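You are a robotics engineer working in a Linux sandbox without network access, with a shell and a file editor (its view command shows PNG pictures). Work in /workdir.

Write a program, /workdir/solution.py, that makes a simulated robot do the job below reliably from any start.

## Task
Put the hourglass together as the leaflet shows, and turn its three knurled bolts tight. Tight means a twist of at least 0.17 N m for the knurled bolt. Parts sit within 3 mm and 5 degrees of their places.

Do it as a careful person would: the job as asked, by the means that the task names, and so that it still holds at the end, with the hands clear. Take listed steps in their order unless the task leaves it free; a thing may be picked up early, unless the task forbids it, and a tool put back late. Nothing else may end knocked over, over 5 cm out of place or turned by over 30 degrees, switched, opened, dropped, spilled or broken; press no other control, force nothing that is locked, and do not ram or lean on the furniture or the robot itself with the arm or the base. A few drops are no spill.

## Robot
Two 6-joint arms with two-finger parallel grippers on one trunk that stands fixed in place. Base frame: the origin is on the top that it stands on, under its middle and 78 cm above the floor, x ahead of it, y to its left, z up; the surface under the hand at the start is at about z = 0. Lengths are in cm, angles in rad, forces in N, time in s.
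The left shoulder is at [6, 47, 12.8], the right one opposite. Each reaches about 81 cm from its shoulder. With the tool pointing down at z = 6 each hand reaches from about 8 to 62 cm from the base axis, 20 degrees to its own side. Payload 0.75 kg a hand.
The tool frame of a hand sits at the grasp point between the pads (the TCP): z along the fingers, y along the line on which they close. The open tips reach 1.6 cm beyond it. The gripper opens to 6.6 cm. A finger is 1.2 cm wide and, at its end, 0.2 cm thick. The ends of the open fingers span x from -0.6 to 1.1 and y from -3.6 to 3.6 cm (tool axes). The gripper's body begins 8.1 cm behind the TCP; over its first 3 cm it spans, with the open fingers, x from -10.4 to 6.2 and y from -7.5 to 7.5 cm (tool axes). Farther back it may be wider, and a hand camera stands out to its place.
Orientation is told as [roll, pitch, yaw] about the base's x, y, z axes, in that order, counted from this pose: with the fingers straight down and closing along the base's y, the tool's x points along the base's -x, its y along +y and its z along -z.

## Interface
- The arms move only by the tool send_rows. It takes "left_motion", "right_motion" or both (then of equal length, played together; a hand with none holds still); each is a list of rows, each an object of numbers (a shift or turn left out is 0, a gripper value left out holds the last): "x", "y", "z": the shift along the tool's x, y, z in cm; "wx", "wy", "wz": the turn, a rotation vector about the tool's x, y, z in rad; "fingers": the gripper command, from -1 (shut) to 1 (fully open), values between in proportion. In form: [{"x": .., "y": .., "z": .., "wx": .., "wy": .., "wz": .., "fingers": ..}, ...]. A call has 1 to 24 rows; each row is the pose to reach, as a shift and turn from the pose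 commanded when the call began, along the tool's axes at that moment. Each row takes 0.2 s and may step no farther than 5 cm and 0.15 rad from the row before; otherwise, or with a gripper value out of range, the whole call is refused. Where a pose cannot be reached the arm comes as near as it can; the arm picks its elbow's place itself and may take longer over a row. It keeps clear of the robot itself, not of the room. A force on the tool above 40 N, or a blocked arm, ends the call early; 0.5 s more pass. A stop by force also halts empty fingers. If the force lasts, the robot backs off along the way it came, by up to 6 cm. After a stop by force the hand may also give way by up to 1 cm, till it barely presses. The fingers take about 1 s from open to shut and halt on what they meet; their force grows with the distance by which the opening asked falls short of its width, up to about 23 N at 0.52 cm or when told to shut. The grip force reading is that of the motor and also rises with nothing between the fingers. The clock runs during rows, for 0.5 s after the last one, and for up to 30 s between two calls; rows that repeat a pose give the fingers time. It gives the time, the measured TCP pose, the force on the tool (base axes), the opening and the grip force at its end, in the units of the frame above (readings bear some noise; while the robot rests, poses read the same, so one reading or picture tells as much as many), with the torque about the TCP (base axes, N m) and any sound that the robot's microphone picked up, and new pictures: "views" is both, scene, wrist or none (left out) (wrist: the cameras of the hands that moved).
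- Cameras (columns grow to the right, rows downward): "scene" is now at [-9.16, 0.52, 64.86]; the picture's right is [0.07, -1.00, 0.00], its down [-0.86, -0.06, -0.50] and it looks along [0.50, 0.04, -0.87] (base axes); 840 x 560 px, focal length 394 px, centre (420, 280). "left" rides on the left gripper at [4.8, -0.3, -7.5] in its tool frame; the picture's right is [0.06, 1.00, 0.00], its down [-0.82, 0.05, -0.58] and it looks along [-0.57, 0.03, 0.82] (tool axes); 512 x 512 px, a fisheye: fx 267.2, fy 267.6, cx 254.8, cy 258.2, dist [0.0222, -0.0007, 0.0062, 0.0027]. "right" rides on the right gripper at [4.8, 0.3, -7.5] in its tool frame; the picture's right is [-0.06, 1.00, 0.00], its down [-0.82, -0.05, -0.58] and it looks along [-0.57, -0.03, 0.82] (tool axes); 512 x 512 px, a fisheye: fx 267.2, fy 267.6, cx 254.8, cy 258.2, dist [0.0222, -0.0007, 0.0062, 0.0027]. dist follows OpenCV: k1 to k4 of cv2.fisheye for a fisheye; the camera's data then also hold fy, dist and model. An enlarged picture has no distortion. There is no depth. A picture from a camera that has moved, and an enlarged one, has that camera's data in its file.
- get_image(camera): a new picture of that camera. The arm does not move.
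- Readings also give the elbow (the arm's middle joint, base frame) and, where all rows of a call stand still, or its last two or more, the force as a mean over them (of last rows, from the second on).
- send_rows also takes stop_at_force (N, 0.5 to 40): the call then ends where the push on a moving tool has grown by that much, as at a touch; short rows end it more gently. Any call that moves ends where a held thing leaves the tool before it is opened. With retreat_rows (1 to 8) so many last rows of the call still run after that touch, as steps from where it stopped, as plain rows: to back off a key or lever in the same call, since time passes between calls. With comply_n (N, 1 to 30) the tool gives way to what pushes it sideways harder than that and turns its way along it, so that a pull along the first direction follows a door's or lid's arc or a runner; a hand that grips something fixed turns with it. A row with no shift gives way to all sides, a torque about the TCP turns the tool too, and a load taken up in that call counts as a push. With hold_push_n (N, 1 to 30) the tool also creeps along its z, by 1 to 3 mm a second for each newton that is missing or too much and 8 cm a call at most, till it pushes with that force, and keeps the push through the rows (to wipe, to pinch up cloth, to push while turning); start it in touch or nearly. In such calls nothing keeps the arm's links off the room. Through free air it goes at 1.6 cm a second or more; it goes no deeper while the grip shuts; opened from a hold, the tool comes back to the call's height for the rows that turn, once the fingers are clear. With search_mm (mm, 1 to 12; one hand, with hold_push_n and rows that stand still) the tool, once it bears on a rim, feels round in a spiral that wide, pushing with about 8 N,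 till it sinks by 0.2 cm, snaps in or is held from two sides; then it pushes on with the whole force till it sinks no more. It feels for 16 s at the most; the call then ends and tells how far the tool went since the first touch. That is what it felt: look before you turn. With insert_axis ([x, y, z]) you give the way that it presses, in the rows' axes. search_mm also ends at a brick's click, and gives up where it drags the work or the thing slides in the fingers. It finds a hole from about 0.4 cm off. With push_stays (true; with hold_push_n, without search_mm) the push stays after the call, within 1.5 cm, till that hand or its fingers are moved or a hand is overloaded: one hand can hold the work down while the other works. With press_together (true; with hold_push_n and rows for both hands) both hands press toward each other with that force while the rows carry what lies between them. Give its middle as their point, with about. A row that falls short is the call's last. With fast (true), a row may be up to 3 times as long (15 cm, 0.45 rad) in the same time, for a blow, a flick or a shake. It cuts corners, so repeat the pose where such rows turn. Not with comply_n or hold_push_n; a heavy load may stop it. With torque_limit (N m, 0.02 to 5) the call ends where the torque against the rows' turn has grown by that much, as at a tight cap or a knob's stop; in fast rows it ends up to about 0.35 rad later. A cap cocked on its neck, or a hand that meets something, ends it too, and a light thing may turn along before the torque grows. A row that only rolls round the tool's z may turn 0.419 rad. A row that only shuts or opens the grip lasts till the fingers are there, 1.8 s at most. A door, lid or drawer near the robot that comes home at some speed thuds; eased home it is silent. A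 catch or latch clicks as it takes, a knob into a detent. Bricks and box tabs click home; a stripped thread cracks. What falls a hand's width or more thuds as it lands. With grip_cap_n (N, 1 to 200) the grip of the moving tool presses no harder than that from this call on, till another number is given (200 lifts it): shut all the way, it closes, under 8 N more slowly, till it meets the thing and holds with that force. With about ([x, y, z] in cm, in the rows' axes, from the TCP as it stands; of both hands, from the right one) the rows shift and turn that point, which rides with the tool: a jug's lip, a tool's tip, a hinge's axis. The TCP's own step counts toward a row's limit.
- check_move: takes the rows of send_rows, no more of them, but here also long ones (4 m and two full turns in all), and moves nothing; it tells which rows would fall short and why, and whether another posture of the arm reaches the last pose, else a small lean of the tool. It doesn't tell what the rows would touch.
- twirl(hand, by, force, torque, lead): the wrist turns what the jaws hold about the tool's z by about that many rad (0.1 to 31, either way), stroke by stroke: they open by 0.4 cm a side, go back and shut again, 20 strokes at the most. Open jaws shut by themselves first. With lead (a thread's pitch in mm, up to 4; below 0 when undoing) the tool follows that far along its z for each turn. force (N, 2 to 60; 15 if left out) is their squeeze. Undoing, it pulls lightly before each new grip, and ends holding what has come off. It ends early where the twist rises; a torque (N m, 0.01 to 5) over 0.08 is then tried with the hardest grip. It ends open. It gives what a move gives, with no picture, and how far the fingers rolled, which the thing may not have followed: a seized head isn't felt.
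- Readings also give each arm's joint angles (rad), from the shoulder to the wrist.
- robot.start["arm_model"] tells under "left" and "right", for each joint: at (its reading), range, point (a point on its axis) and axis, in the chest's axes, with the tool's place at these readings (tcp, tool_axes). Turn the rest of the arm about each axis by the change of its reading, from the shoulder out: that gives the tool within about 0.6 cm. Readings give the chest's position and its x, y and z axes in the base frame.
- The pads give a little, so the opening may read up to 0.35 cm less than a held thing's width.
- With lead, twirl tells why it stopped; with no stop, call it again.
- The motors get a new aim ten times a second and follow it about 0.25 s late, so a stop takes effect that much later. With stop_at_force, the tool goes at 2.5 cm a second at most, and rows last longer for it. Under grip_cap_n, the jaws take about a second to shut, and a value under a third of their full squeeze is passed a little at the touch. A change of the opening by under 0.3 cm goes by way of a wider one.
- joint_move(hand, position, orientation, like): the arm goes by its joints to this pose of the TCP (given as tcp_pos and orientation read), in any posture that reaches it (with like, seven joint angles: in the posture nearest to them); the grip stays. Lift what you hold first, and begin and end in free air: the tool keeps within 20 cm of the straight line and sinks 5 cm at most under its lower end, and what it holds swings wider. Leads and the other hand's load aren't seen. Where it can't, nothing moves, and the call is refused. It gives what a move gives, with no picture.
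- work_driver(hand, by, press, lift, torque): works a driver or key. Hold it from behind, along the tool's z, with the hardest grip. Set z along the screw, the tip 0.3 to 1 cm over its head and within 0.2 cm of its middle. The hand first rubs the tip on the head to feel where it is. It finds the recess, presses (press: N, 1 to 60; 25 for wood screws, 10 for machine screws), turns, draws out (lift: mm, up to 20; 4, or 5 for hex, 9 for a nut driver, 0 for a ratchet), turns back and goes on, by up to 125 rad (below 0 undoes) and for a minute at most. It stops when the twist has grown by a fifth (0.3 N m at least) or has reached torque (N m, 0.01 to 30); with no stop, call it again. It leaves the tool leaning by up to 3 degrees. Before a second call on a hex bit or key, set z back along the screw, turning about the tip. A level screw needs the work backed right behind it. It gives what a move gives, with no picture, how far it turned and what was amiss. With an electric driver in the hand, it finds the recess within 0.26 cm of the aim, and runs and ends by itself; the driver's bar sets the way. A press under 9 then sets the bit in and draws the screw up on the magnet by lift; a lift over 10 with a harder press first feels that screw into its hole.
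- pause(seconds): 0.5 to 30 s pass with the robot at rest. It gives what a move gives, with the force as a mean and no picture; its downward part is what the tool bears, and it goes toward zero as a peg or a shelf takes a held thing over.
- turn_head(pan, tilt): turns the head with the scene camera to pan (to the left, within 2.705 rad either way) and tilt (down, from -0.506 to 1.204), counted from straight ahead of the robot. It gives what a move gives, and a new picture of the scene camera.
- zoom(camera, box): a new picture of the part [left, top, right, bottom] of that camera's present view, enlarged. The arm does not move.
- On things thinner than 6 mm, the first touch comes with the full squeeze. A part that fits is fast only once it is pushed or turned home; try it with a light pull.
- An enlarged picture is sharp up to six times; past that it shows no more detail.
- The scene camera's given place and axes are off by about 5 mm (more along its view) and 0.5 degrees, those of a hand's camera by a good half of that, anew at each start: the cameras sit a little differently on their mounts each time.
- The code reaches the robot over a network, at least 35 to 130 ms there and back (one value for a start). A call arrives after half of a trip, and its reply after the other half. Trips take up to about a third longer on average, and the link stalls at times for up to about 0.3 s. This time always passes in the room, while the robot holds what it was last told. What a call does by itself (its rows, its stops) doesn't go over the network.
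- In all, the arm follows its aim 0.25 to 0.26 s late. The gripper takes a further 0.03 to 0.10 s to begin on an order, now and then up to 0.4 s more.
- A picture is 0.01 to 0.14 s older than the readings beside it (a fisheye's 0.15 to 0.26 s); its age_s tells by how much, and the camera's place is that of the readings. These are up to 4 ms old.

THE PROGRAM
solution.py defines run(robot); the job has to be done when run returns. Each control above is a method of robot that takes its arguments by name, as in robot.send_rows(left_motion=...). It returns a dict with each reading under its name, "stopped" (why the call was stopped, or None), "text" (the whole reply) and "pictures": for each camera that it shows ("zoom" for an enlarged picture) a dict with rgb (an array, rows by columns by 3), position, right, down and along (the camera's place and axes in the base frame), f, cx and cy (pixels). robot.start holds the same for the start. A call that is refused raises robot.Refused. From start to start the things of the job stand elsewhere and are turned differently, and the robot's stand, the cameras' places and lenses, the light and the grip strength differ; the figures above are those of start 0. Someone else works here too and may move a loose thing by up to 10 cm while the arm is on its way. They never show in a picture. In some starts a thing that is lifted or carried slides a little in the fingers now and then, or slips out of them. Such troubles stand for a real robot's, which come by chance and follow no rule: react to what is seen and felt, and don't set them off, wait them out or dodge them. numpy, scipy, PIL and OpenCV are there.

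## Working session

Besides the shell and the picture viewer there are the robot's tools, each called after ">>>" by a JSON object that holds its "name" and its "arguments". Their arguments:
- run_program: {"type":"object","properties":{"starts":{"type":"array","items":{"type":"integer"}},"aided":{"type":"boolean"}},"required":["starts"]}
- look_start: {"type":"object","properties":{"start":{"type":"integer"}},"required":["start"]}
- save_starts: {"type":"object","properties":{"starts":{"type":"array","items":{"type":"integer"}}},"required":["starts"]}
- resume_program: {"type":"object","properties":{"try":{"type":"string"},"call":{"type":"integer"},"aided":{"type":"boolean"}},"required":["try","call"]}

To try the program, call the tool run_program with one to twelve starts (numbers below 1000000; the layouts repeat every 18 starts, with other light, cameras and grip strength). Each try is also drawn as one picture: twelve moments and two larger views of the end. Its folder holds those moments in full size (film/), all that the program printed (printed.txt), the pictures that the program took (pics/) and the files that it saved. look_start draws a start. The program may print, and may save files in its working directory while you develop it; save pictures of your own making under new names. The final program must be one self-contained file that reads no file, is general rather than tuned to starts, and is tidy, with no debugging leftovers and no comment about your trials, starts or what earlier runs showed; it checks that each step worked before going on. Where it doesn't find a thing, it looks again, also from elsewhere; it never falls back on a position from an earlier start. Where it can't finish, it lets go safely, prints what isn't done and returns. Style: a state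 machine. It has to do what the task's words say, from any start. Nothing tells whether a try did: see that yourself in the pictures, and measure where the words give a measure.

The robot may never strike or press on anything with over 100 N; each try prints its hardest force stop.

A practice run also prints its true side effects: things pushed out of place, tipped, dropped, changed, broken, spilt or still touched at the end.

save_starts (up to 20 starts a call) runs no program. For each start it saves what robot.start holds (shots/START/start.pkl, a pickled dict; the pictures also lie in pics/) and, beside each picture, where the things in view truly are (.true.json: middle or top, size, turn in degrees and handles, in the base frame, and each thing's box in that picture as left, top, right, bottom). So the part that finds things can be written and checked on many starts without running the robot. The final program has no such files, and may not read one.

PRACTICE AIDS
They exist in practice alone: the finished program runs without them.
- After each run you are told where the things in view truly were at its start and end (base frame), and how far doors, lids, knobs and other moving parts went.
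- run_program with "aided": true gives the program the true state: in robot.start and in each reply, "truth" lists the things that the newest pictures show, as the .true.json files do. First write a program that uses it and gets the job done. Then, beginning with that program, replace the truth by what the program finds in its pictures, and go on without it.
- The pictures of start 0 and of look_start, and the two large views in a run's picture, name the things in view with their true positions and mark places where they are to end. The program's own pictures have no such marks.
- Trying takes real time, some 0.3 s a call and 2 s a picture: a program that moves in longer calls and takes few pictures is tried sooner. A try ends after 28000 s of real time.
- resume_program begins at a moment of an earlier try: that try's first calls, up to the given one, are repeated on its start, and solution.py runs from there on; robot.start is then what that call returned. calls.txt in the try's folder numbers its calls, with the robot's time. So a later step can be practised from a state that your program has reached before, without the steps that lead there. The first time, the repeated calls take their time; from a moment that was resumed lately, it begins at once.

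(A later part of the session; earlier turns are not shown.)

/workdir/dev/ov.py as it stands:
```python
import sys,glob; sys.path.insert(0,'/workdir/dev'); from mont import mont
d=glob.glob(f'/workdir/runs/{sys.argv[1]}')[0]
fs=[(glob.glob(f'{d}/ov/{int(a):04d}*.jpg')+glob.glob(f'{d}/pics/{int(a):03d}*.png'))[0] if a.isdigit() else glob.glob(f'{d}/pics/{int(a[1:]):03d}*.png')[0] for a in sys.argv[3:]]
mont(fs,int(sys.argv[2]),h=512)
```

```bash
cd /workdir; cat src/c_fit.py; cat dev/hook.py
```

```text
# ---------------------------------------------------------------------------- pictures and materials

CONTRAST = np.array([[1 / 3, 1, 0], [1 / 3, -1, 0.8], [1 / 3, 0, -0.8]], np.float32)
TONES = np.array([[1 / 3, 1, 0], [1 / 3, -1, 1], [1 / 3, 0, -1]], np.float32)


def tone(rgb):
    """Brightness, redness and yellowness on a logarithmic scale."""
    return np.log(rgb + np.float32(10)) @ TONES


# How much a tone, taken relative to the table's, looks like a material.

def marble(t):
    return ramp(t[..., 1], -0.2, -0.36)


def walnut(t):
    return ramp(t[..., 1], 0.07, 0.17) * ramp(t[..., 0], -0.3, -0.6) * ramp(t[..., 2], 0.8, 0.55)


def cork(t):
    return ramp(t[..., 0], -0.5, -0.85) * ramp(t[..., 1], -0.2, -0.07) * ramp(t[..., 2], 0.65, 0.45)


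def brass(t):
    return ramp(t[..., 2] - 0.7 * np.abs(t[..., 1]), 0.2, 0.5)


def sand(t):
    return ramp(t[..., 2] - t[..., 1], -0.28, -0.5)


class View:
    """One picture with its lens. Points are given in the camera's own frame."""

    def __init__(self, picture, table_tone=0.0):
        self.rgb, self.table_tone = picture["rgb"], table_tone
        self.given = pose(picture["position"], Rotation.from_matrix(
            np.array([picture["right"], picture["down"], picture["along"]]).T).as_matrix())
        self.focal = np.array([picture["f"], picture.get("fy", picture["f"])], float)
        self.centre = np.array([picture["cx"], picture["cy"]], float) - 0.5
        self.dist = picture.get("dist")
        self.size = np.array(self.rgb.shape[1::-1])
        self.smooth = cv2.GaussianBlur(self.rgb.astype(np.float32), (0, 0), 0.8)
        self.clear = np.zeros(self.rgb.shape[:2], np.uint8)
        self.clear[3:-3, 3:-3] = 1
        if self.dist is not None:
            self.clear &= cv2.circle(0 * self.clear, tuple(int(c) for c in self.centre), 282, 1, -1)

    def bend(self, theta):
        square, (k1, k2, k3, k4) = theta * theta, self.dist
        return theta * (1 + square * (k1 + square * (k2 + square * (k3 + square * k4))))

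    def project(self, C):
        if self.dist is None:
            return self.centre + self.focal * C[..., :2] / np.maximum(C[..., 2:], 1e-3)
        r = np.maximum(np.hypot(C[..., :1], C[..., 1:2]), 1e-9)
        return self.centre + self.focal * C[..., :2] / r * self.bend(np.arctan2(r, C[..., 2:]))

    def blank(self, C):
        """Takes the convex body with these corners out of the picture."""
        C = C[C[:, 2] > 0.3]
        if len(C) > 2:
            outline = cv2.convexHull(np.clip(self.project(C), -9000, 9000).astype(np.int32))
            cv2.fillConvexPoly(self.clear, outline, 0)

    def shows(self, U):
        at = np.clip(U, 0, self.size - 1).astype(int)
        return self.clear[at[..., 1], at[..., 0]] > 0

    def tones(self, rgb):
        return tone(rgb) - self.table_tone

    def mask(self, material):
        return material(self.tones(self.smooth)).astype(np.float32)


def sample(image, U):
    U = U.astype(np.float32)
    return cv2.remap(image, U[..., 0], U[..., 1], cv2.INTER_LINEAR, borderMode=cv2.BORDER_REPLICATE)


def edge_score(inner, outer, sort, material):
    """How much a change from the inner to the outer tone looks like this sort of edge of the material."""
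    change = outer - inner
    size = np.linalg.norm(change * np.float32([1, 2.5, 2]), axis=-1)
    size = np.where(sort == HOLE, np.maximum(-1.5 * change[..., 0], 0.5 * size), size)
    size = np.where(sort == CLEAR, 2 * size, size)
    inside, outside = material(inner), material(outer)
    suits = np.where(sort == OUTLINE, (0.2 + 0.8 * inside) * (1 - 0.5 * outside), 0.2 + 0.6 * inside)
    return np.tanh(np.maximum(size - 0.04, 0) / 0.4) * np.where(sort == CLEAR, 0.7, suits)


# ---------------------------------------------------------------------------- outline fitting

class Trace:
    """The edges of one body that show in one picture, and where the picture has edges near them."""

    def __init__(self, view, kind, T, hidden):
        self.view, self.material = view, kind.material
        eye = inverse(T)[:3, 3]
        rows = kind.shape.edges(eye)
        C = apply(T, rows[:, :3])
        seen = view.shows(view.project(C)) & (C[:, 2] > 1)
        seen &= ~kind.shape.hides(rows[:, :3] + 0.02 * unit(rows[:, 6:9]), eye) & ~hidden(C)
        rows, C = rows[seen], C[seen]
        self.points, self.sort, self.start, self.count = rows[:, :3], rows[:, 9], view.project(C), len(rows)
        self.along = unit(view.project(C + 0.01 * rows[:, 3:6] @ T[:3, :3].T) - self.start)
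        normal = np.c_[self.along[:, 1], -self.along[:, 0]]
        outward = view.project(C + 0.01 * rows[:, 6:9] @ T[:3, :3].T) - self.start
        self.normal = normal * np.where((normal * outward).sum(1) < 0, -1, 1)[:, None]

    def scan(self, reach):
        span = int(reach) + 5
        steps = np.arange(-span, span + 1.0)
        line = self.start[:, None] + steps[None, :, None] * self.normal[:, None]
        colours = sum(sample(self.view.smooth, line + s * self.along[:, None]) for s in (-1.2, 0, 1.2)) / 3
        size = np.linalg.norm((colours[:, 2:] - colours[:, :-2]) @ CONTRAST, axis=-1)
        left, mid, right = size[:, 1:-3], size[:, 2:-2], size[:, 3:-1]
        tones = self.view.tones(colours)
        score = edge_score(tones[:, 1:-5], tones[:, 5:-1], self.sort[:, None], self.material)
        self.peak = np.where((mid > left) & (mid >= right) & self.view.shows(line[:, 3:-3]), score, 0)
        nudge = 0.5 * (right - left) / np.maximum(2 * mid - left - right, 1e-6)
        self.offset = steps[3:-3] + np.clip(nudge, -0.5, 0.5)

    def moved(self, T):
        """How far each edge point lies along its normal when the body is at T."""
        return ((self.view.project(apply(T, self.points)) - self.start) * self.normal).sum(1)

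    def match(self, at, width):
        """The likeliest picture edge for each point, and the trust in it."""
        score = self.peak * np.exp(-0.5 * ((self.offset - at[:, None]) / width) ** 2)
        best = score.argmax(1)[:, None]
        top = np.take_along_axis(score, best, 1)[:, 0]
        return np.take_along_axis(self.offset, best, 1)[:, 0], top / (top + 0.25)


class Sight:
    """One part in one picture: expected at a pose in the camera's frame, within a covariance.

    Its offset from that pose is a shift and a turn about the part's middle.
    """

    def __init__(self, view, kind, expected, spread, blockers):
        self.view, self.kind, self.expected, self.spread = view, kind, expected, spread
        self.blockers = [(shape, inverse(T)) for shape, T in blockers]
        self.offset, self.settled, self.support, self.surprise = np.zeros(6), spread, 0.0, 0.0
        self.trace = self.traced()

    def place(self, offset):
        return self.expected @ twist(offset) @ pose(-self.kind.middle)

    def hidden(self, C):
        hidden = np.zeros(len(C), bool)
        for shape, back in self.blockers:
            hidden |= shape.hides(apply(back, C), back[:3, 3])
        return hidden

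    def traced(self):
        trace = Trace(self.view, self.kind, self.place(self.offset), self.hidden)
        trace.slopes = np.array([trace.moved(self.place(self.offset + d)) * 1e3 for d in 1e-3 * np.eye(6)]).T
        return trace

    def doubt(self):
        """How many pixels the edges may lie from where they are expected."""
        return math.sqrt(((self.trace.slopes @ self.spread) * self.trace.slopes).sum(1).mean())

    def search(self, chance):
        """Draws poses, ever closer to those in which the outline encloses the part's material."""
        trace = self.trace
        use = np.flatnonzero(trace.sort == OUTLINE if (trace.sort == OUTLINE).sum() > 30 else trace.sort <= CREASE)
        if len(use) < 8:
            return
        use = use[::len(use) // 70 + 1]
        root, mask = np.linalg.cholesky(self.spread), self.view.mask(self.kind.material)
        points, normal, pixels = trace.points[use] - self.kind.middle, trace.normal[use], trace.slopes[use] @ root
        mean, scatter = np.zeros(6), 1.4 * np.eye(6)
        for _ in range(6):
            blur = float(np.clip(0.2 * norm(pixels @ scatter) / math.sqrt(len(use)), 1.2, 12))
            Z = mean + chance.standard_normal((600, 6)) @ scatter.T
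            D = Z @ root.T
            P = points @ Rotation.from_rotvec(D[:, 3:]).as_matrix().transpose(0, 2, 1) + D[:, None, :3]
            U, soft = self.view.project(apply(self.expected, P)), cv2.GaussianBlur(mask, (0, 0), blur)
            contrast = sample(soft, U - 1.3 * blur * normal) - sample(soft, U + 1.3 * blur * normal)
            best = Z[np.argsort(0.002 * (Z ** 2).sum(1) - contrast.mean(1))[:25]]
            mean = best[:8].mean(0)
            scatter = np.linalg.cholesky(np.cov(best.T) + 0.1 * scatter @ scatter.T)
        self.offset = root @ mean

    def refine(self, widest):
        """Lays the part's edges on the picture's edges, looking for them ever closer by."""
        prior, finest = np.linalg.inv(self.spread), max(1.0, 0.0012 * self.view.focal[0])
        for width in np.geomspace(max(widest, 1.5 * finest), finest, 5):
            trace = self.trace = self.traced()
            if not trace.count:
                return
            trace.scan(2.5 * width)
            step = np.zeros(6)
            for shrink in (1, 0.7, 0.5):
                at = trace.slopes @ step
                target, trust = trace.match(at, width)
                scale = max(0.6 * width * shrink, 0.5 * finest)
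                weight = trust / (1 + ((target - at) / scale) ** 2) / (2 * scale) ** 2
                self.settled = np.linalg.inv(prior + trace.slopes.T @ (trace.slopes * weight[:, None]))
                pull = trace.slopes.T @ (weight * (target - at)) - prior @ (self.offset + step)
                step = step + self.settled @ pull
            self.offset = self.offset + step
        self.support = float(np.mean((trust > 0.4) & (np.abs(target - at) < 1.3 * finest)))
        self.surprise = math.sqrt(self.offset @ prior @ self.offset)

    def solve(self, chance):
        """Fits from the expected pose and, if that is in doubt, from the best pose of a search too."""
        doubt, focal = self.doubt(), self.view.focal[0]
        self.refine(min(1.5 * doubt, 0.012 * focal))
        if doubt > 0.004 * focal and (self.support < 0.8 or doubt > 0.015 * focal):
            rival = copy.copy(self)
            rival.offset, rival.support = np.zeros(6), 0.0
            rival.trace = rival.traced()
            rival.search(chance)
            rival.refine(min(doubt, 0.008 * focal))
            if rival.merit() > self.merit():
                return rival
        return self

    def merit(self):
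        return self.support * min(self.trace.count, 60) / 60 - 0.003 * self.surprise ** 2




# ======================= dev hooks (not part of the final program) =======================
import os, pickle, sys, time, traceback, types, json
np.set_printoptions(precision=3, suppress=True, linewidth=190)
DEV = types.SimpleNamespace(calls=0, clock=0, n=0, job=None, cpu=time.process_time(), reply=None, view=None, sights=[])
os.makedirs("ov", exist_ok=True); os.makedirs("ck", exist_ok=True)
LOG = open("log.txt", "w", buffering=1)
def log(*a): print(f"[{DEV.calls} {DEV.clock:.0f}s]", *a, file=LOG)
_print = print
def print(*a, **k):
    _print(*a, **k)
    if not k: _print(f"[{DEV.calls}] PRINT", *a, file=LOG)
DEV.places = {}
def newpos(link):
    for t in DEV.truth if isinstance(DEV.truth, list) else DEV.truth.get("things", []):
        if "centre" not in t: continue
        c = np.array(t["centre"], float); known = DEV.places.setdefault(t["name"], [])
        held = any(a.load is not None and a.load.kind.name.split()[-1] in t["name"] and norm(a.load.middle() - c) < 3 for a in link.arms)
        if not held and all(norm(c - k) > 0.8 for k in known):
            known.append(c)
            if DEV.calls > 30: log("  NEWPOS", t["name"], c, "yaw", t.get("yaw"), "tilt", t.get("tilt"))
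_call = Link.call
def call(self, name, **kw):
    r = _call(self, name, **kw); DEV.calls += 1; DEV.clock = r.get("clock", DEV.clock); DEV.reply = r
    if "truth" in r: DEV.truth = r["truth"]; newpos(self)
    if r.get("sound") or "thud" in r["text"] or "crack" in r["text"] or r.get("stopped") or "out of reach" in r["text"] or "search_mm" in kw or "hold_push_n" in kw or "torque_limit" in kw:
        log("  CALL", name, {k: v for k, v in kw.items() if "motion" not in k}, "->", r.get("stopped"), "|", " ".join(l for l in r["text"].split("\n") if not l.startswith(("left_", "right_", "chest", "head", "clock"))))
    return r
Link.call = call
_follow = Arm.follow
def follow(self, path, *a, **k):
    q0 = self.q
    try: return _follow(self, path, *a, **k)
    finally:
        T = self.at()
        log(f"  move {self.side[0]} n={len(path)} tip", apply(T, TIP).round(2), "err", (apply(T, TIP) - apply(self.at(q=path[-1]), TIP)).round(2), "dq", ((self.q - path[-1]) * 1e3).round(0), "F", self.force, "gap", self.gap, self.squeeze)
Arm.follow = follow
_inch = Arm.inch
def inch(self, T, point, *a, **k):
    p0 = apply(self.at(), point); q0, a0 = self.q, self.aim
    try: return _inch(self, T, point, *a, **k)
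    finally:
        p = apply(self.at(), point); j = DEV.job
        log(f"  inch {self.side[0]} want", (apply(T, point) - p0).round(2), "got", (p - p0).round(2), "daim", ((self.aim - a0) * 1e3).round(0), "dq", ((self.q - q0) * 1e3).round(0), "F", self.force[2], *(("off %.3f h %.2f" % (norm(j.miss()[:2, 3]), j.height()),) if self.load is not None and j else ()))
Arm.inch = inch
def _wrap_fingers(name):
    f = getattr(Arm, name)
    def g(self, what):
        a = apply(self.at(), TIP)
        try: return f(self, what)
        finally: log(f"  {name} {self.side[0]} -> {self.gap} f {self.squeeze} shift", (apply(self.at(), TIP) - a).round(2))
    setattr(Arm, name, g)
_wrap_fingers("open"); _wrap_fingers("shut")
_solve = Sight.solve
def solve(self, chance):
    d = self.doubt(); s = _solve(self, chance); s.dbt = d; DEV.sights.append(s); return s
Sight.solve = solve
_study = World.study
_absorb = Belief.absorb
def absorb(self, relation, slopes, sight): DEV.taken = sight; return _absorb(self, relation, slopes, sight)
Belief.absorb = absorb
def study(self, shot, part, *a, **k):
    view, camera = shot.view, shot.camera
    DEV.sights = []; DEV.taken = None; r = _study(self, shot, part, *a, **k); s = DEV.taken or (DEV.sights[0] if DEV.sights else None)
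    note = "" if len(DEV.sights) < 2 else ("JOLT from %.2f" if s is DEV.sights[1] else "(wide %.2f)") % DEV.sights[s is DEV.sights[0]].support
    if view is not DEV.view:
        DEV.view = view; DEV.im = (255 * (view.rgb / 255.) ** (1 / 1.4)).astype(np.uint8); DEV.im[view.clear == 0, 2] += 40; DEV.name = f"ov/{DEV.calls:04d}_{camera.name}.jpg"; DEV.name = DEV.name if not os.path.exists(DEV.name) else DEV.name[:-4] + f"_{len(os.listdir('ov'))}.jpg"
    if s is None: log(f"  see {camera.name[0]} {part.name}: hidden"); return r
    t = s.traced()
    if t.count:
        t.scan(4); tg, tr = t.match(np.zeros(t.count), 1.5); fin = 1.3 * max(1, .0012 * view.focal[0])
        for u, x, y in zip(t.start, tg, tr):
            cv2.circle(DEV.im, tuple(int(c) for c in np.round(u * 16)), 12, (255, 0, 0) if not r else (0, 255, 0) if y > .4 and abs(x) < fin else (255, 0, 255), -1, cv2.LINE_AA, 4)
    cv2.imwrite(DEV.name, DEV.im[..., ::-1], [1, 90])
    log(f"  see {camera.name[0]} {part.name}: {r} n {t.count} sup {s.support:.2f} sur {s.surprise:.1f} dbt {s.dbt:.1f} off", s.offset[:3].round(2), s.offset[3:].round(3), note)
    return r
World.study = study
if hasattr(Job, "watch"):
    _watch = Job.watch
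    def watch(self, *a, **k):
        r = _watch(self, *a, **k); m = self.miss(); R = self.goal()[:3, :3]
        log("  MISS", (R @ m[:3, 3]).round(3), "lean", (R @ m[:3, 2])[:2].round(3), "yaw %.3f" % wrap(heading(m), THIRD) if not self.part.kind.turned else "", r); return r
    Job.watch = watch
def truth_line(w):
    if not hasattr(DEV, "truth"): return
    w.link.call("get_image", camera="scene")
    out = []
    for t in DEV.truth if isinstance(DEV.truth, list) else DEV.truth.get("things", []):
        if "base" in t["name"] or ("bolt" in t["name"] and "block" not in t["name"]): out.append(f"{t['name'][-4:]} {t['centre']} {t['yaw']} t{t['tilt']}")
    log("  TRUTH", "; ".join(out))
_roll = Arm.roll
def roll(self, angle, *a):
    try: return _roll(self, angle, *a)
    finally: log(f"  roll {angle:.2f} lag", ((self.aim - self.q) * 1e3).round(0), "T", self.torque, "F", self.force, "gap", self.gap, DEV.reply.get("sound", "") or "")
Arm.roll = roll
_wring = Arm.wring
def wring(self, angle, point):
    try: return _wring(self, angle, point)
    finally: log(f"  wring T {self.torque[2]:.2f} lag", ((self.aim - self.q) * 1e3).round(0), "F", self.force, "gap", self.gap)
Arm.wring = wring
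_centre_on_head = Job.centre_on_head
def centre_on_head(self, point):
    _centre_on_head(self, point); log("  HEAD in tool", apply(inverse(self.arm.at()), self.head()).round(2), "z %.2f" % self.miss()[2, 3], "base", self.world.base.at()[:2, 3].round(2), "%.1f" % math.degrees(heading(self.world.base.at())))
Job.centre_on_head = centre_on_head
KINDS = {k.name: k for k in (BASE, RING, GLASS, PILLAR, PLATE, BOLT)}
class Pk(pickle.Pickler):
    def persistent_id(self, o):
        if isinstance(o, Kind): return ("kind", o.name)
        if o is DEV.robot: return ("robot", 0)
        if isinstance(o, (type, types.FunctionType)) and globals().get(o.__name__) is o and o.__module__ == Job.__module__: return ("global", o.__name__)
class Un(pickle.Unpickler):
    def persistent_load(self, p): return KINDS[p[1]] if p[0] == "kind" else DEV.robot if p[0] == "robot" else globals()[p[1]]
import copyreg
def _mk(cls, d):
    o = cls.__new__(cls); o.__dict__.update(d); return o
def _view_state(self): return {k: v for k, v in self.__dict__.items() if k not in ("smooth",)}
def _view_set(self, d): self.__dict__.update(d); self.smooth = cv2.GaussianBlur(self.rgb.astype(np.float32), (0, 0), 0.8)
View.__getstate__, View.__setstate__ = _view_state, _view_set
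def wrap_state(name):
    f = getattr(Job, name)
    def g(self):
        DEV.job = self
        if self.state == name and not getattr(DEV, "inside", 0):
            log(f"STATE {name} step {self.index} cpu {time.process_time() - DEV.cpu:.0f}", getattr(self.arm, "side", ""), getattr(self.part, "name", ""))
            if name in ("survey", "choose", "carry", "align", "release", "recover", "grip", "choose_bolt", "inspect"):
                with open(f"ck/{DEV.calls:04d}_{name}.pkl", "wb") as o: Pk(o).dump((self, DEV.calls))
        try: r = f(self)
        except Trouble as e: log("TROUBLE", e); raise
        if name == "tighten": log("  TWISTS", np.round(self.twists, 2), "drag %.3f" % np.median(self.drags), "turned %.1f" % self.turned[self.index])
        if name in ("tighten", "reach_head") or (name == "spin" and r == "tighten"): truth_line(self.world)
        if name == "survey":
            for p in self.world.parts: log("  part", p.name, p.middle().round(1) if p.known else None)
        if name == "choose" and r == "approach":
            T = self.part.at() @ self.grasp; log("  grasp", self.arm.side, self.part.name, "tool z", T[:3, 2].round(2), "q", self.arm.joints_for(T).round(2))
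        return r
    setattr(Job, name, g)
import re as _re, inspect as _ins
for _n in STATE_NAMES: 
    if hasattr(Job, _n): wrap_state(_n)
_run = run
def run(robot):
    DEV.robot = robot
    try:
        if RESUME:
            with open(RESUME, "rb") as f: job, DEV.calls = Un(f).load()
            for arm in job.world.arms: arm.read(robot.start)
            if "experiment" in globals(): experiment(job)
            else: job.run()
        else: _run(robot)
    except Exception:
        _print(traceback.format_exc()[-400:]); log(traceback.format_exc())
    _print("calls", DEV.calls, "cpu %.0f" % (time.process_time() - DEV.cpu), "MB", __import__("resource").getrusage(0).ru_maxrss // 1024)
```

```bash
cd /workdir; sed -n 386,500p runs/024_start22/log.txt | cut -c1-200
```

```text
[193 302s] STATE choose step 3 cpu 25 left pillar 2
[194 302s]   grasp left pillar 3 tool z [ 0.25 -0.24 -0.94] q [ 0.8  -0.05  2.01 -0.06  0.83  0.  ]
[194 302s] STATE approach step 4 cpu 25 left pillar 3
[196 310s]   move r n=26 tip [ 28.29 -36.46  25.55] err [-0.09  0.07 -0.01] dq [ 2.  2. -2.  3.  5.  1.] F [ 0.4 -0.5 -1.6] gap 6.62 0.1
[197 316s]   move l n=20 tip [34.27 19.17 17.06] err [ 0.25 -0.15 -0.23] dq [ 2. 12. -5. -9. -5.  6.] F [ 1.3 -1.3 -0.1] gap 3.36 0.1
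[198 316s]   see l pillar 3: True n 205 sup 0.66 sur 1.5 dbt 1.8 off [-0.04 -0.13  0.05] [-0.003  0.001  0.   ] (wide 0.67)
[199 318s]   move l n=2 tip [34.14 19.31 15.48] err [ 0.11 -0.    0.01] dq [-2.  1. -1. -1. -2. -5.] F [ 0.8 -0.9  1.4] gap 3.36 0.0
[200 318s]   see l pillar 3: True n 201 sup 0.65 sur 0.6 dbt 1.2 off [-0.02 -0.02  0.  ] [-0.001  0.001  0.   ] (wide 0.65)
[201 320s]   move l n=5 tip [33.96 19.12 11.58] err [-0.07 -0.18  0.01] dq [ 6.  1. -1. -3. -2.  4.] F [ 0.6 -0.9  1.2] gap 3.36 0.0
[202 322s]   inch l want [ 0.08  0.21 -0.02] got [ 0.01  0.2  -0.15] daim [  0.   0.   0. -12.   7.   6.] dq [-3.  2.  1. -3.  4. -6.] F 0.9
[203 322s]   see l pillar 3: True n 175 sup 0.75 sur 1.1 dbt 1.9 off [ 0.02 -0.06  0.05] [-0.003 -0.     0.001] 
[204 324s]   inch l want [ 0.08 -0.04  0.18] got [0.01 0.05 0.03] daim [  0. -23.   0.  -2.  -5.   7.] dq [ 1. -2.  1. -5. -0. 12.] F -0.7
[205 325s]   inch l want [ 0.07 -0.09  0.16] got [0.04 0.01 0.04] daim [ 0. -3.  0. -0. -4.  0.] dq [-2.  0. -1.  1.  1. -0.] F 0.3
[206 326s]   inch l want [ 0.03 -0.1   0.12] got [ 0.06 -0.15  0.08] daim [ 0. -2.  0.  4. -3. -6.] dq [-1. -1.  0.  5. -7.  0.] F -1.0
[206 326s] STATE grip step 4 cpu 26 left pillar 3
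[207 328s]   shut l -> 1.66 f 33.2 shift [0.08 0.02 0.02]
[208 330s]   move l n=7 tip [34.23 19.16 15.58] err [ 0.09 -0.13  0.13] dq [-0.  1. -4.  1. -2. -6.] F [ 1.4 -1.5 -0.4] gap 1.66 33.2
[208 330s] STATE carry step 4 cpu 26 left pillar 3
[209 330s]   see l pillar 3: True n 156 sup 0.70 sur 0.7 dbt 4.3 off [-0.05  0.    0.05] [0.01  0.012 0.   ] (wide 0.70)
[211 335s]   move l n=10 tip [26.04  1.38 14.94] err [-0.04 -0.04  0.59] dq [  3. -11.  -1.  -5.  -1.  11.] F [-0.7  1.8 -1.5] gap 1.66 33.4
[212 340s]   move r n=19 tip [13.81 -8.51 19.04] err [-0.14  0.01 -0.09] dq [ 2.  1.  0.  4. -0.  0.] F [-0.5 -0.4 -0.4] gap 6.62 0.0
[213 340s]   see l base 1: True n 180 sup 0.87 sur 0.9 dbt 4.3 off [ 0.02  0.07 -0.01] [ 0.002 -0.     0.002] 
[213 340s]   see l pillar 3: True n 103 sup 0.61 sur 1.1 dbt 1.9 off [-0.03  0.03  0.02] [ 0.001 -0.    -0.   ] (wide 0.70)
[214 340s]   see r base 1: True n 192 sup 0.88 sur 0.6 dbt 5.0 off [-0.   -0.06 -0.01] [-0.001  0.    -0.002] 
[214 340s]   see r pillar 3: True n 62 sup 0.82 sur 1.1 dbt 1.2 off [ 0.03 -0.02 -0.03] [-0.  0. -0.] 
[214 340s]   MISS [-0.068 -0.397  3.36 ] lean [-0.005  0.017]  True
[214 340s] STATE align step 4 cpu 27 left pillar 3
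[215 343s]   move l n=3 tip [26.31  1.38 13.69] err [ 0.2  -0.05  0.25] dq [-5. -1. -5.  4.  1. -5.] F [ 0.1 -1.1  2.1] gap 1.66 32.8
[216 344s]   inch l want [-0.21  0.1  -0.25] got [-0.21  0.22 -0.4 ] daim [ 0.  8.  0.  7.  7. -2.] dq [ 0. -1. 13.  3. -7. -1.] F -0.8 off 0.120 h 0.95
[217 344s]   see l base 1: True n 166 sup 0.84 sur 0.8 dbt 2.8 off [-0.02  0.05 -0.01] [0.001 0.    0.001] 
[217 344s]   see l pillar 3: True n 103 sup 0.84 sur 1.0 dbt 18.8 off [-0.08  0.09  0.23] [-0.002 -0.001 -0.   ] JOLT from 0.62
[218 344s]   see r base 1: True n 191 sup 0.86 sur 0.7 dbt 2.9 off [-0.   -0.    0.03] [ 0.    -0.001 -0.   ] 
[218 344s]   see r pillar 3: True n 76 sup 0.62 sur 1.0 dbt 13.9 off [ 0.03 -0.01 -0.25] [-0.016  0.002  0.   ] JOLT from 0.42
[218 344s]   MISS [-0.05   0.052  1.641] lean [0.01  0.018]  True
[218 344s] STATE centre step 4 cpu 28 left pillar 3
[219 346s]   inch l want [ 0.05 -0.05 -0.4 ] got [ 0.08  0.04 -0.31] daim [ 0.  9.  0. -3. -6.  0.] dq [-0.  7. -1. -2. -1. -0.] F 0.9 off 0.093 h 0.63
[220 348s]   inch l want [-0.03 -0.09 -0.4 ] got [-0.03  0.01 -0.4 ] daim [ 0.  9.  0.  4. -5.  0.] dq [ 0.  9. -2.  1. -1.  2.] F -0.6 off 0.095 h 0.23
[221 349s]   inch l want [ 0.01 -0.09 -0.03] got [ 0.05 -0.07 -0.  ] daim [ 0.  0.  0.  1. -3.  0.] dq [-0.  0.  0. -0. -4.  0.] F 0.6 off 0.048 h 0.23
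[222 349s]   see l base 1: True n 155 sup 0.84 sur 0.8 dbt 3.0 off [ 0.04  0.03 -0.  ] [ 0.001 -0.001  0.001] 
[222 349s]   see l pillar 3: True n 105 sup 0.79 sur 1.2 dbt 8.6 off [-0.   -0.01  0.02] [ 0.009 -0.009  0.   ] 
[223 349s]   see r base 1: True n 183 sup 0.85 sur 0.5 dbt 3.3 off [-0.02 -0.02 -0.01] [-0.001  0.    -0.   ] 
[223 349s]   see r pillar 3: True n 85 sup 0.56 sur 1.2 dbt 1.1 off [ 0.03 -0.02 -0.03] [ 0.     0.001 -0.001] (wide 0.75)
[223 349s]   MISS [0.074 0.011 0.917] lean [0.003 0.003]  True
[223 349s] STATE enter step 4 cpu 29 left pillar 3
[224 351s]   inch l want [-0.07 -0.01 -0.25] got [-0.06  0.01 -0.28] daim [ 0.  5.  0.  2. -1.  0.] dq [-0.  6. -0.  3. -1. -2.] F -0.2 off 0.027 h -0.06
[225 353s]   inch l want [-0.02 -0.02 -0.25] got [ 0.    0.01 -0.11] daim [ 0.  5.  0.  1. -2.  0.] dq [-0.  3. -1.  0. -0. -0.] F -0.6 off 0.036 h -0.17
[226 354s]   inch l want [-0.02 -0.03 -0.25] got [-0.01 -0.13 -0.18] daim [ 0.  5.  0.  1. -2.  0.] dq [-1.  5. -2.  4. -4. -1.] F 0.4 off 0.104 h -0.35
[227 356s]   inch l want [-0.01  0.1  -0.25] got [ 0.01  0.11 -0.3 ] daim [ 0.  5.  0. -3.  2.  0.] dq [-1.  4.  3.  1. -2. -1.] F 0.2 off 0.022 h -0.65
[228 356s]   see l base 1: True n 148 sup 0.80 sur 0.5 dbt 3.2 off [0.01 0.01 0.01] [0.    0.    0.001] 
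[228 356s]   see l pillar 3: True n 104 sup 0.91 sur 0.8 dbt 18.0 off [-0.06  0.05  0.19] [ 0.006  0.007 -0.   ] JOLT from 0.70
[229 356s]   see r base 1: True n 166 sup 0.84 sur 0.8 dbt 3.4 off [-0.01 -0.02  0.02] [ 0.    -0.    -0.001] 
[229 356s]   see r pillar 3: True n 75 sup 0.80 sur 3.1 dbt 12.8 off [0.52 0.53 0.31] [ 0.108 -0.057  0.003] JOLT from 0.38
[229 356s]   MISS [1.176 1.004 0.575] lean [-0.07  -0.099]  True
[229 356s] STATE peck step 4 cpu 30 left pillar 3
[230 359s]   move l n=8 tip [25.87  1.1  12.53] err [ 0.12 -0.11 -0.32] dq [-1.  8. -1. -0. -6.  1.] F [ 0.5 -1.3 -2.4] gap 1.65 32.9
[231 359s]   see l base 1: True n 171 sup 0.72 sur 1.5 dbt 11.1 off [-0.26 -0.16  0.03] [-0.001 -0.     0.056] JOLT from 0.60
[231 359s]   see l pillar 3: True n 100 sup 0.57 sur 2.7 dbt 19.1 off [-0.41 -0.48  0.42] [-0.103  0.011  0.009] JOLT from 0.47
[232 359s]   see r base 1: True n 186 sup 0.75 sur 0.8 dbt 3.0 off [0.01 0.03 0.04] [ 0.001 -0.001  0.001] 
[232 359s]   see r pillar 3: True n 70 sup 0.80 sur 2.6 dbt 14.1 off [0.27 0.43 0.22] [0.113 0.009 0.005] JOLT from 0.09
[232 359s]   MISS [0.378 0.316 1.847] lean [ 0.017 -0.019]  True
[232 359s] STATE centre step 4 cpu 31 left pillar 3
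[233 362s]   inch l want [-0.38 -0.32 -0.4 ] got [-0.16 -0.22 -0.04] daim [ 0. 32.  0. 15. -6. -5.] dq [-1.  2.  1. 11. -6. -1.] F 1.3 off 0.242 h 1.11
[234 363s]   inch l want [-0.22 -0.1  -0.4 ] got [-0.23 -0.12 -0.1 ] daim [ 0.  9.  0.  8. -2. -2.] dq [ 2.  3. -0.  7. -1.  0.] F 4.2 off 0.022 h 1.01
[235 365s]   inch l want [ 0.01  0.02 -0.4 ] got [ 0.14 -0.14 -0.03] daim [ 0.  8.  0.  0. -2.  0.] dq [-1.  1.  1.  1. -8. -4.] F 7.1 off 0.201 h 0.98
[236 366s]   inch l want [-0.13  0.16 -0.4 ] got [ 0.01 -0.01  0.  ] daim [0. 8. 0. 1. 6. 0.] dq [ 0.  0. -1. -1. -0.  3.] F 10.4 off 0.214 h 0.98
[237 368s]   inch l want [-0.14  0.17 -0.4 ] got [ 0.   -0.01 -0.01] daim [0. 8. 0. 1. 3. 0.] dq [-1.  2. -3.  3.  3. -2.] F 13.6 off 0.226 h 0.97
[238 369s]   inch l want [-0.14  0.18 -0.4 ] got [-0.01 -0.02  0.  ] daim [0. 7. 0. 1. 3. 0.] dq [-1.  0. -0.  2. -0. -0.] F 14.4 off 0.238 h 0.98
[239 370s]   inch l want [-0.13  0.2  -0.4 ] got [ 0.   -0.02 -0.  ] daim [0. 7. 0. 1. 4. 0.] dq [-3.  4. -6.  6.  7. -8.] F 16.9 off 0.261 h 0.97
[240 372s]   inch l want [-0.14  0.22 -0.4 ] got [-0.01 -0.   -0.01] daim [ 0.  7.  0.  0.  4. -0.] dq [ 0.  3. -4. -1.  4.  3.] F 19.6 off 0.259 h 0.96
[241 373s]   inch l want [-0.13  0.22 -0.4 ] got [ 0.    0.04 -0.01] daim [0. 7. 0. 0. 4. 0.] dq [-1.  0. -1. -1.  2.  6.] F 22.8 off 0.226 h 0.96
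[242 375s]   inch l want [-0.13  0.18 -0.4 ] got [-0.04 -0.03 -0.02] daim [ 0.  7.  0.  1.  3. -0.] dq [ 1.  1. -0.  1. -0. -2.] F 22.3 off 0.233 h 0.94
[243 376s]   inch l want [-0.09  0.21 -0.4 ] got [-0.03  0.11 -0.07] daim [ 0.  7.  0. -3.  4.  0.] dq [-1.  3. -4.  2.  8. -5.] F 24.3 off 0.123 h 0.87
[244 378s]   inch l want [-0.06  0.11 -0.4 ] got [-0.02  0.06 -0.3 ] daim [ 0.  8.  0.  0.  1. -0.] dq [ 1.  7. -1. -3.  2.  3.] F 23.6 off 0.060 h 0.57
[245 379s]   inch l want [-0.04  0.04 -0.37] got [-0.01 -0.03 -0.17] daim [ 0.  8.  0.  3. -3.  0.] dq [ 0.  5. -2.  1. -0.  2.] F 25.2 off 0.077 h 0.40
[246 380s]   inch l want [-0.03  0.07 -0.2 ] got [-0.01  0.01 -0.14] daim [0. 4. 0. 0. 2. 0.] dq [ 1.  3.  1. -1. -1.  2.] F 26.3 off 0.060 h 0.26
[246 380s] STATE enter step 4 cpu 31 left pillar 3
[247 382s]   inch l want [-0.02  0.06 -0.25] got [-0.03  0.02 -0.17] daim [0. 5. 0. 0. 0. 0.] dq [-1.  3.  1.  3. -1. -3.] F 27.2 off 0.044 h 0.10
[248 383s]   inch l want [ 0.01  0.04 -0.25] got [-0.04  0.05 -0.36] daim [ 0.  5.  0. -3. -3. -0.] dq [ 0.  8. -2.  0.  1.  1.] F 25.6 off 0.054 h -0.26
[249 385s]   inch l want [ 0.05 -0.01 -0.25] got [-0.08 -0.01 -0.23] daim [ 0.  5.  0. -1. -3.  0.] dq [ 1.  4.  1.  2. -3.  1.] F 25.5 off 0.134 h -0.49
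[250 385s]   see l base 1: True n 144 sup 0.78 sur 1.2 dbt 4.1 off [0.05 0.05 0.03] [-0.    -0.     0.003] 
[250 385s]   see l pillar 3: False n 88 sup 0.85 sur 6.6 dbt 6.9 off [-0.34 -0.39  0.77] [-0.097  0.072 -0.01 ] 
[251 385s]   see r base 1: True n 165 sup 0.82 sur 1.5 dbt 3.3 off [-0.02 -0.05  0.01] [-0.002 -0.001  0.001] 
[251 385s]   see r pillar 3: True n 82 sup 0.73 sur 1.3 dbt 1.6 off [ 0.05 -0.02  0.  ] [-0.008  0.001 -0.017] 
[251 385s]   MISS [-0.153 -0.116  0.187] lean [ 0.062 -0.031]  True
[251 385s] STATE insert step 4 cpu 31 left pillar 3
[252 388s]   move l n=8 tip [25.22  0.52 10.69] err [-0.08 -0.47  0.01] dq [  6.   8. -11.  -1.  -5.   5.] F [ 2.1 -2.9 26.1] gap 1.64 33.2
[253 388s]   see l base 1: True n 157 sup 0.76 sur 0.8 dbt 3.0 off [ 0.04  0.03 -0.02] [ 0.    -0.     0.001] 
[253 388s]   see l pillar 3: True n 90 sup 0.63 sur 2.3 dbt 17.8 off [-0.25 -0.49  0.25] [-0.06   0.08  -0.005] JOLT from 0.57
[254 388s]   see r base 1: True n 167 sup 0.83 sur 0.8 dbt 2.2 off [-0.   -0.01  0.01] [-0.001 -0.001 -0.   ] 
[254 388s]   see r pillar 3: True n 81 sup 0.77 sur 1.1 dbt 13.3 off [0.02 0.31 0.07] [ 0.025 -0.004 -0.002] JOLT from 0.38
[254 388s]   MISS [-0.886 -0.717  0.367] lean [0.08  0.017]  True
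[254 388s] STATE peck step 4 cpu 32 left pillar 3
[255 392s]   move l n=7 tip [24.61  0.82 10.64] err [-0.8  -0.25 -1.32] dq [14. 25.  2.  7. -1.  4.] F [-2.  -4.2 17.1] gap 1.62 32.7
[256 394s]   inch l want [0.  0.  0.3] got [-0.1   0.21 -0.02] daim [  0. -10.   0.   0.   2.   0.] dq [ 2. -2.  2. -3.  6.  3.] F 14.8 off 1.039 h -0.43
[257 395s]   inch l want [0.  0.  0.3] got [0.02 0.11 0.  ] daim [ 0. -6.  0.  0.  2.  0.] dq [-1. -2.  3.  1.  0. -2.] F 13.2 off 1.044 h -0.43
[258 396s]   inch l want [0.  0.  0.3] got [-0.09  0.16 -0.01] daim [ 0. -6.  0.  0.  2.  0.] dq [ 1. -1. -0. -0.  7. -0.] F 12.1 off 1.180 h -0.44
[259 398s]   inch l want [0.  0.  0.3] got [-0.    0.06  0.01] daim [ 0. -6.  0.  0.  2.  0.] dq [ 2. -1.  0. -6.  2.  5.] F 9.3 off 1.204 h -0.43
[260 399s]   inch l want [0.  0.  0.3] got [-0.02  0.15 -0.02] daim [ 0. -6.  0.  0.  2.  0.] dq [-0. -1.  1. -1.  4. -1.] F 9.4 off 1.294 h -0.45
[261 399s]   see l base 1: True n 141 sup 0.79 sur 0.8 dbt 3.8 off [ 0.04  0.01 -0.01] [ 0.001 -0.001 -0.002] 
[261 399s]   see l pillar 3: True n 83 sup 0.65 sur 3.1 dbt 21.2 off [ 0.15 -0.51  0.62] [-0.119 -0.043  0.004] JOLT from 0.18
[262 399s]   see r base 1: True n 166 sup 0.84 sur 0.8 dbt 0.9 off [-0.   -0.01 -0.  ] [ 0.001  0.001 -0.001] 
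[262 399s]   see r pillar 3: True n 91 sup 0.64 sur 1.2 dbt 13.1 off [-0.1   0.07 -0.15] [-0.022 -0.026 -0.003] JOLT from 0.42
[262 399s]   MISS [-1.107 -0.85   0.745] lean [-0.003  0.113]  True
[262 399s] STATE centre step 4 cpu 33 left pillar 3
[263 402s]   inch l want [1.11 0.85 0.15] got [ 0.12  0.39 -0.05] daim [  0.  -5.   0. -30.  13.  15.] dq [  1.  -2.   2. -15.  10.  15.] F 7.2 off 1.091 h -0.01
[264 403s]   inch l want [0.99 0.46 0.21] got [ 0.78  0.56 -0.03] daim [  0.  -4.   0. -30.   4.  12.] dq [ -0.   0.  -1. -39.  10.   9.] F 6.2 off 0.230 h -0.04
[265 404s]   inch l want [ 0.21 -0.1   0.24] got [ 0.23  0.28 -0.08] daim [ 0. -4.  0. -5. -7.  2.] dq [-3. -0.  2. -6.  4.  0.] F 2.2 off 0.384 h -0.12
[266 406s]   inch l want [-0.02 -0.38  0.32] got [ 0.03 -0.08 -0.01] daim [ 0. -5.  0.  7. -7.  0.] dq [ 0. -1.  3. -1. -7.  1.] F 0.6 off 0.308 h -0.13
[267 407s]   inch l want [-0.05 -0.31  0.33] got [ 0.04 -0.16  0.04] daim [ 0. -6.  0.  5. -5.  0.] dq [-3. -1.  1.  7. -7. -5.] F -0.2 off 0.172 h -0.09
[268 409s]   inch l want [-0.09 -0.15  0.29] got [ 0.01 -0.01 -0.  ] daim [ 0. -6.  0.  4. -1.  0.] dq [ 2. -1.  3. -4. -4.  5.] F 0.4 off 0.170 h -0.09
[269 410s]   inch l want [-0.1  -0.14  0.29] got [-0.09 -0.03 -0.  ] daim [ 0. -6.  0.  5.  0. -5.] dq [-3. -1.  1. 11. -2. -8.] F -2.2 off 0.111 h -0.09
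[270 412s]   inch l want [-0.01 -0.11  0.29] got [-0.02  0.08  0.2 ] daim [ 0. -6.  0.  2.  0.  0.] dq [ 0. -5. -0. -0.  5.  2.] F -2.1 off 0.192 h 0.11
[271 413s]   inch l want [ 0.01 -0.19  0.09] got [ 0.03 -0.14  0.08] daim [ 0.  0.  0.  2. -5.  0.] dq [-0. -0. -1.  1. -4.  1.] F -1.2 off 0.059 h 0.19
[272 413s]   see l base 1: True n 143 sup 0.80 sur 0.7 dbt 3.9 off [ 0.05  0.02 -0.01] [ 0.001 -0.001  0.001] 
[272 413s]   see l pillar 3: True n 85 sup 0.87 sur 1.3 dbt 21.0 off [-0.07  0.06  0.19] [-0.014 -0.033 -0.001] JOLT from 0.67
```

```bash
cd /workdir; ls runs/024_start22/ov | sed -n 60,120p | tr '\n' ' '; python3 dev/ov.py 024_start22 2 221 222 228 229
```

```text
0029_scene.jpg 0032_left.jpg 0034_left.jpg 0036_left.jpg 0039_left.jpg 0044_left.jpg 0045_right.jpg 0048_left.jpg 0049_right.jpg 0054_left.jpg 0055_right.jpg 0059_left.jpg 0060_right.jpg 0062_left.jpg 0063_right.jpg 0066_left.jpg 0067_right.jpg 0073_left.jpg 0075_left.jpg 0077_left.jpg 0083_left.jpg 0088_left.jpg 0089_right.jpg 0092_left.jpg 0093_right.jpg 0098_left.jpg 0099_right.jpg 0105_left.jpg 0106_right.jpg 0108_left.jpg 0109_right.jpg 0112_left.jpg 0113_right.jpg 0118_left.jpg 0120_left.jpg 0122_left.jpg 0126_left.jpg 0132_left.jpg 0133_right.jpg 0136_left.jpg 0137_right.jpg 0141_left.jpg 0142_right.jpg 0145_left.jpg 0146_right.jpg 0148_left.jpg 0149_right.jpg 0152_left.jpg 0153_right.jpg 0158_left.jpg 0160_left.jpg 0162_left.jpg 0165_left.jpg 0170_left.jpg 0171_right.jpg 0173_left.jpg 0174_right.jpg 0179_left.jpg 0180_right.jpg 0185_left.jpg 0186_right.jpg 
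```

```bash
cd /workdir; cat dev/ov.py dev/raw.py; python3 dev/ov.py 024_start22 2 222 223 228 229
```

```text
import sys,glob; sys.path.insert(0,'/workdir/dev'); from mont import mont
d=glob.glob(f'/workdir/runs/{sys.argv[1]}')[0]
fs=[(glob.glob(f'{d}/ov/{int(a):04d}*.jpg')+glob.glob(f'{d}/pics/{int(a):03d}*.png'))[0] if a.isdigit() else glob.glob(f'{d}/pics/{int(a[1:]):03d}*.png')[0] for a in sys.argv[3:]]
mont(fs,int(sys.argv[2]),h=512)
import cv2,glob,numpy as np
gam=lambda im:(255*(im/255.)**(1/1.4)).astype(np.uint8)
def raw(d,n):
    ov=cv2.imread(glob.glob(f'{d}/ov/{n:04d}*')[0]); best=None
    for f in glob.glob(d+'/pics/*.png'):
        k=int(f.split('/')[-1].split('_')[0])
        if n*0.9<=k<=n*2.2:
            im=cv2.imread(f)
            if im.shape==ov.shape:
                e=np.abs(gam(im).astype(int)-ov).mean()
                if best is None or e<best[0]: best=(e,f,gam(im))
    return best[2],ov,best[1]
```

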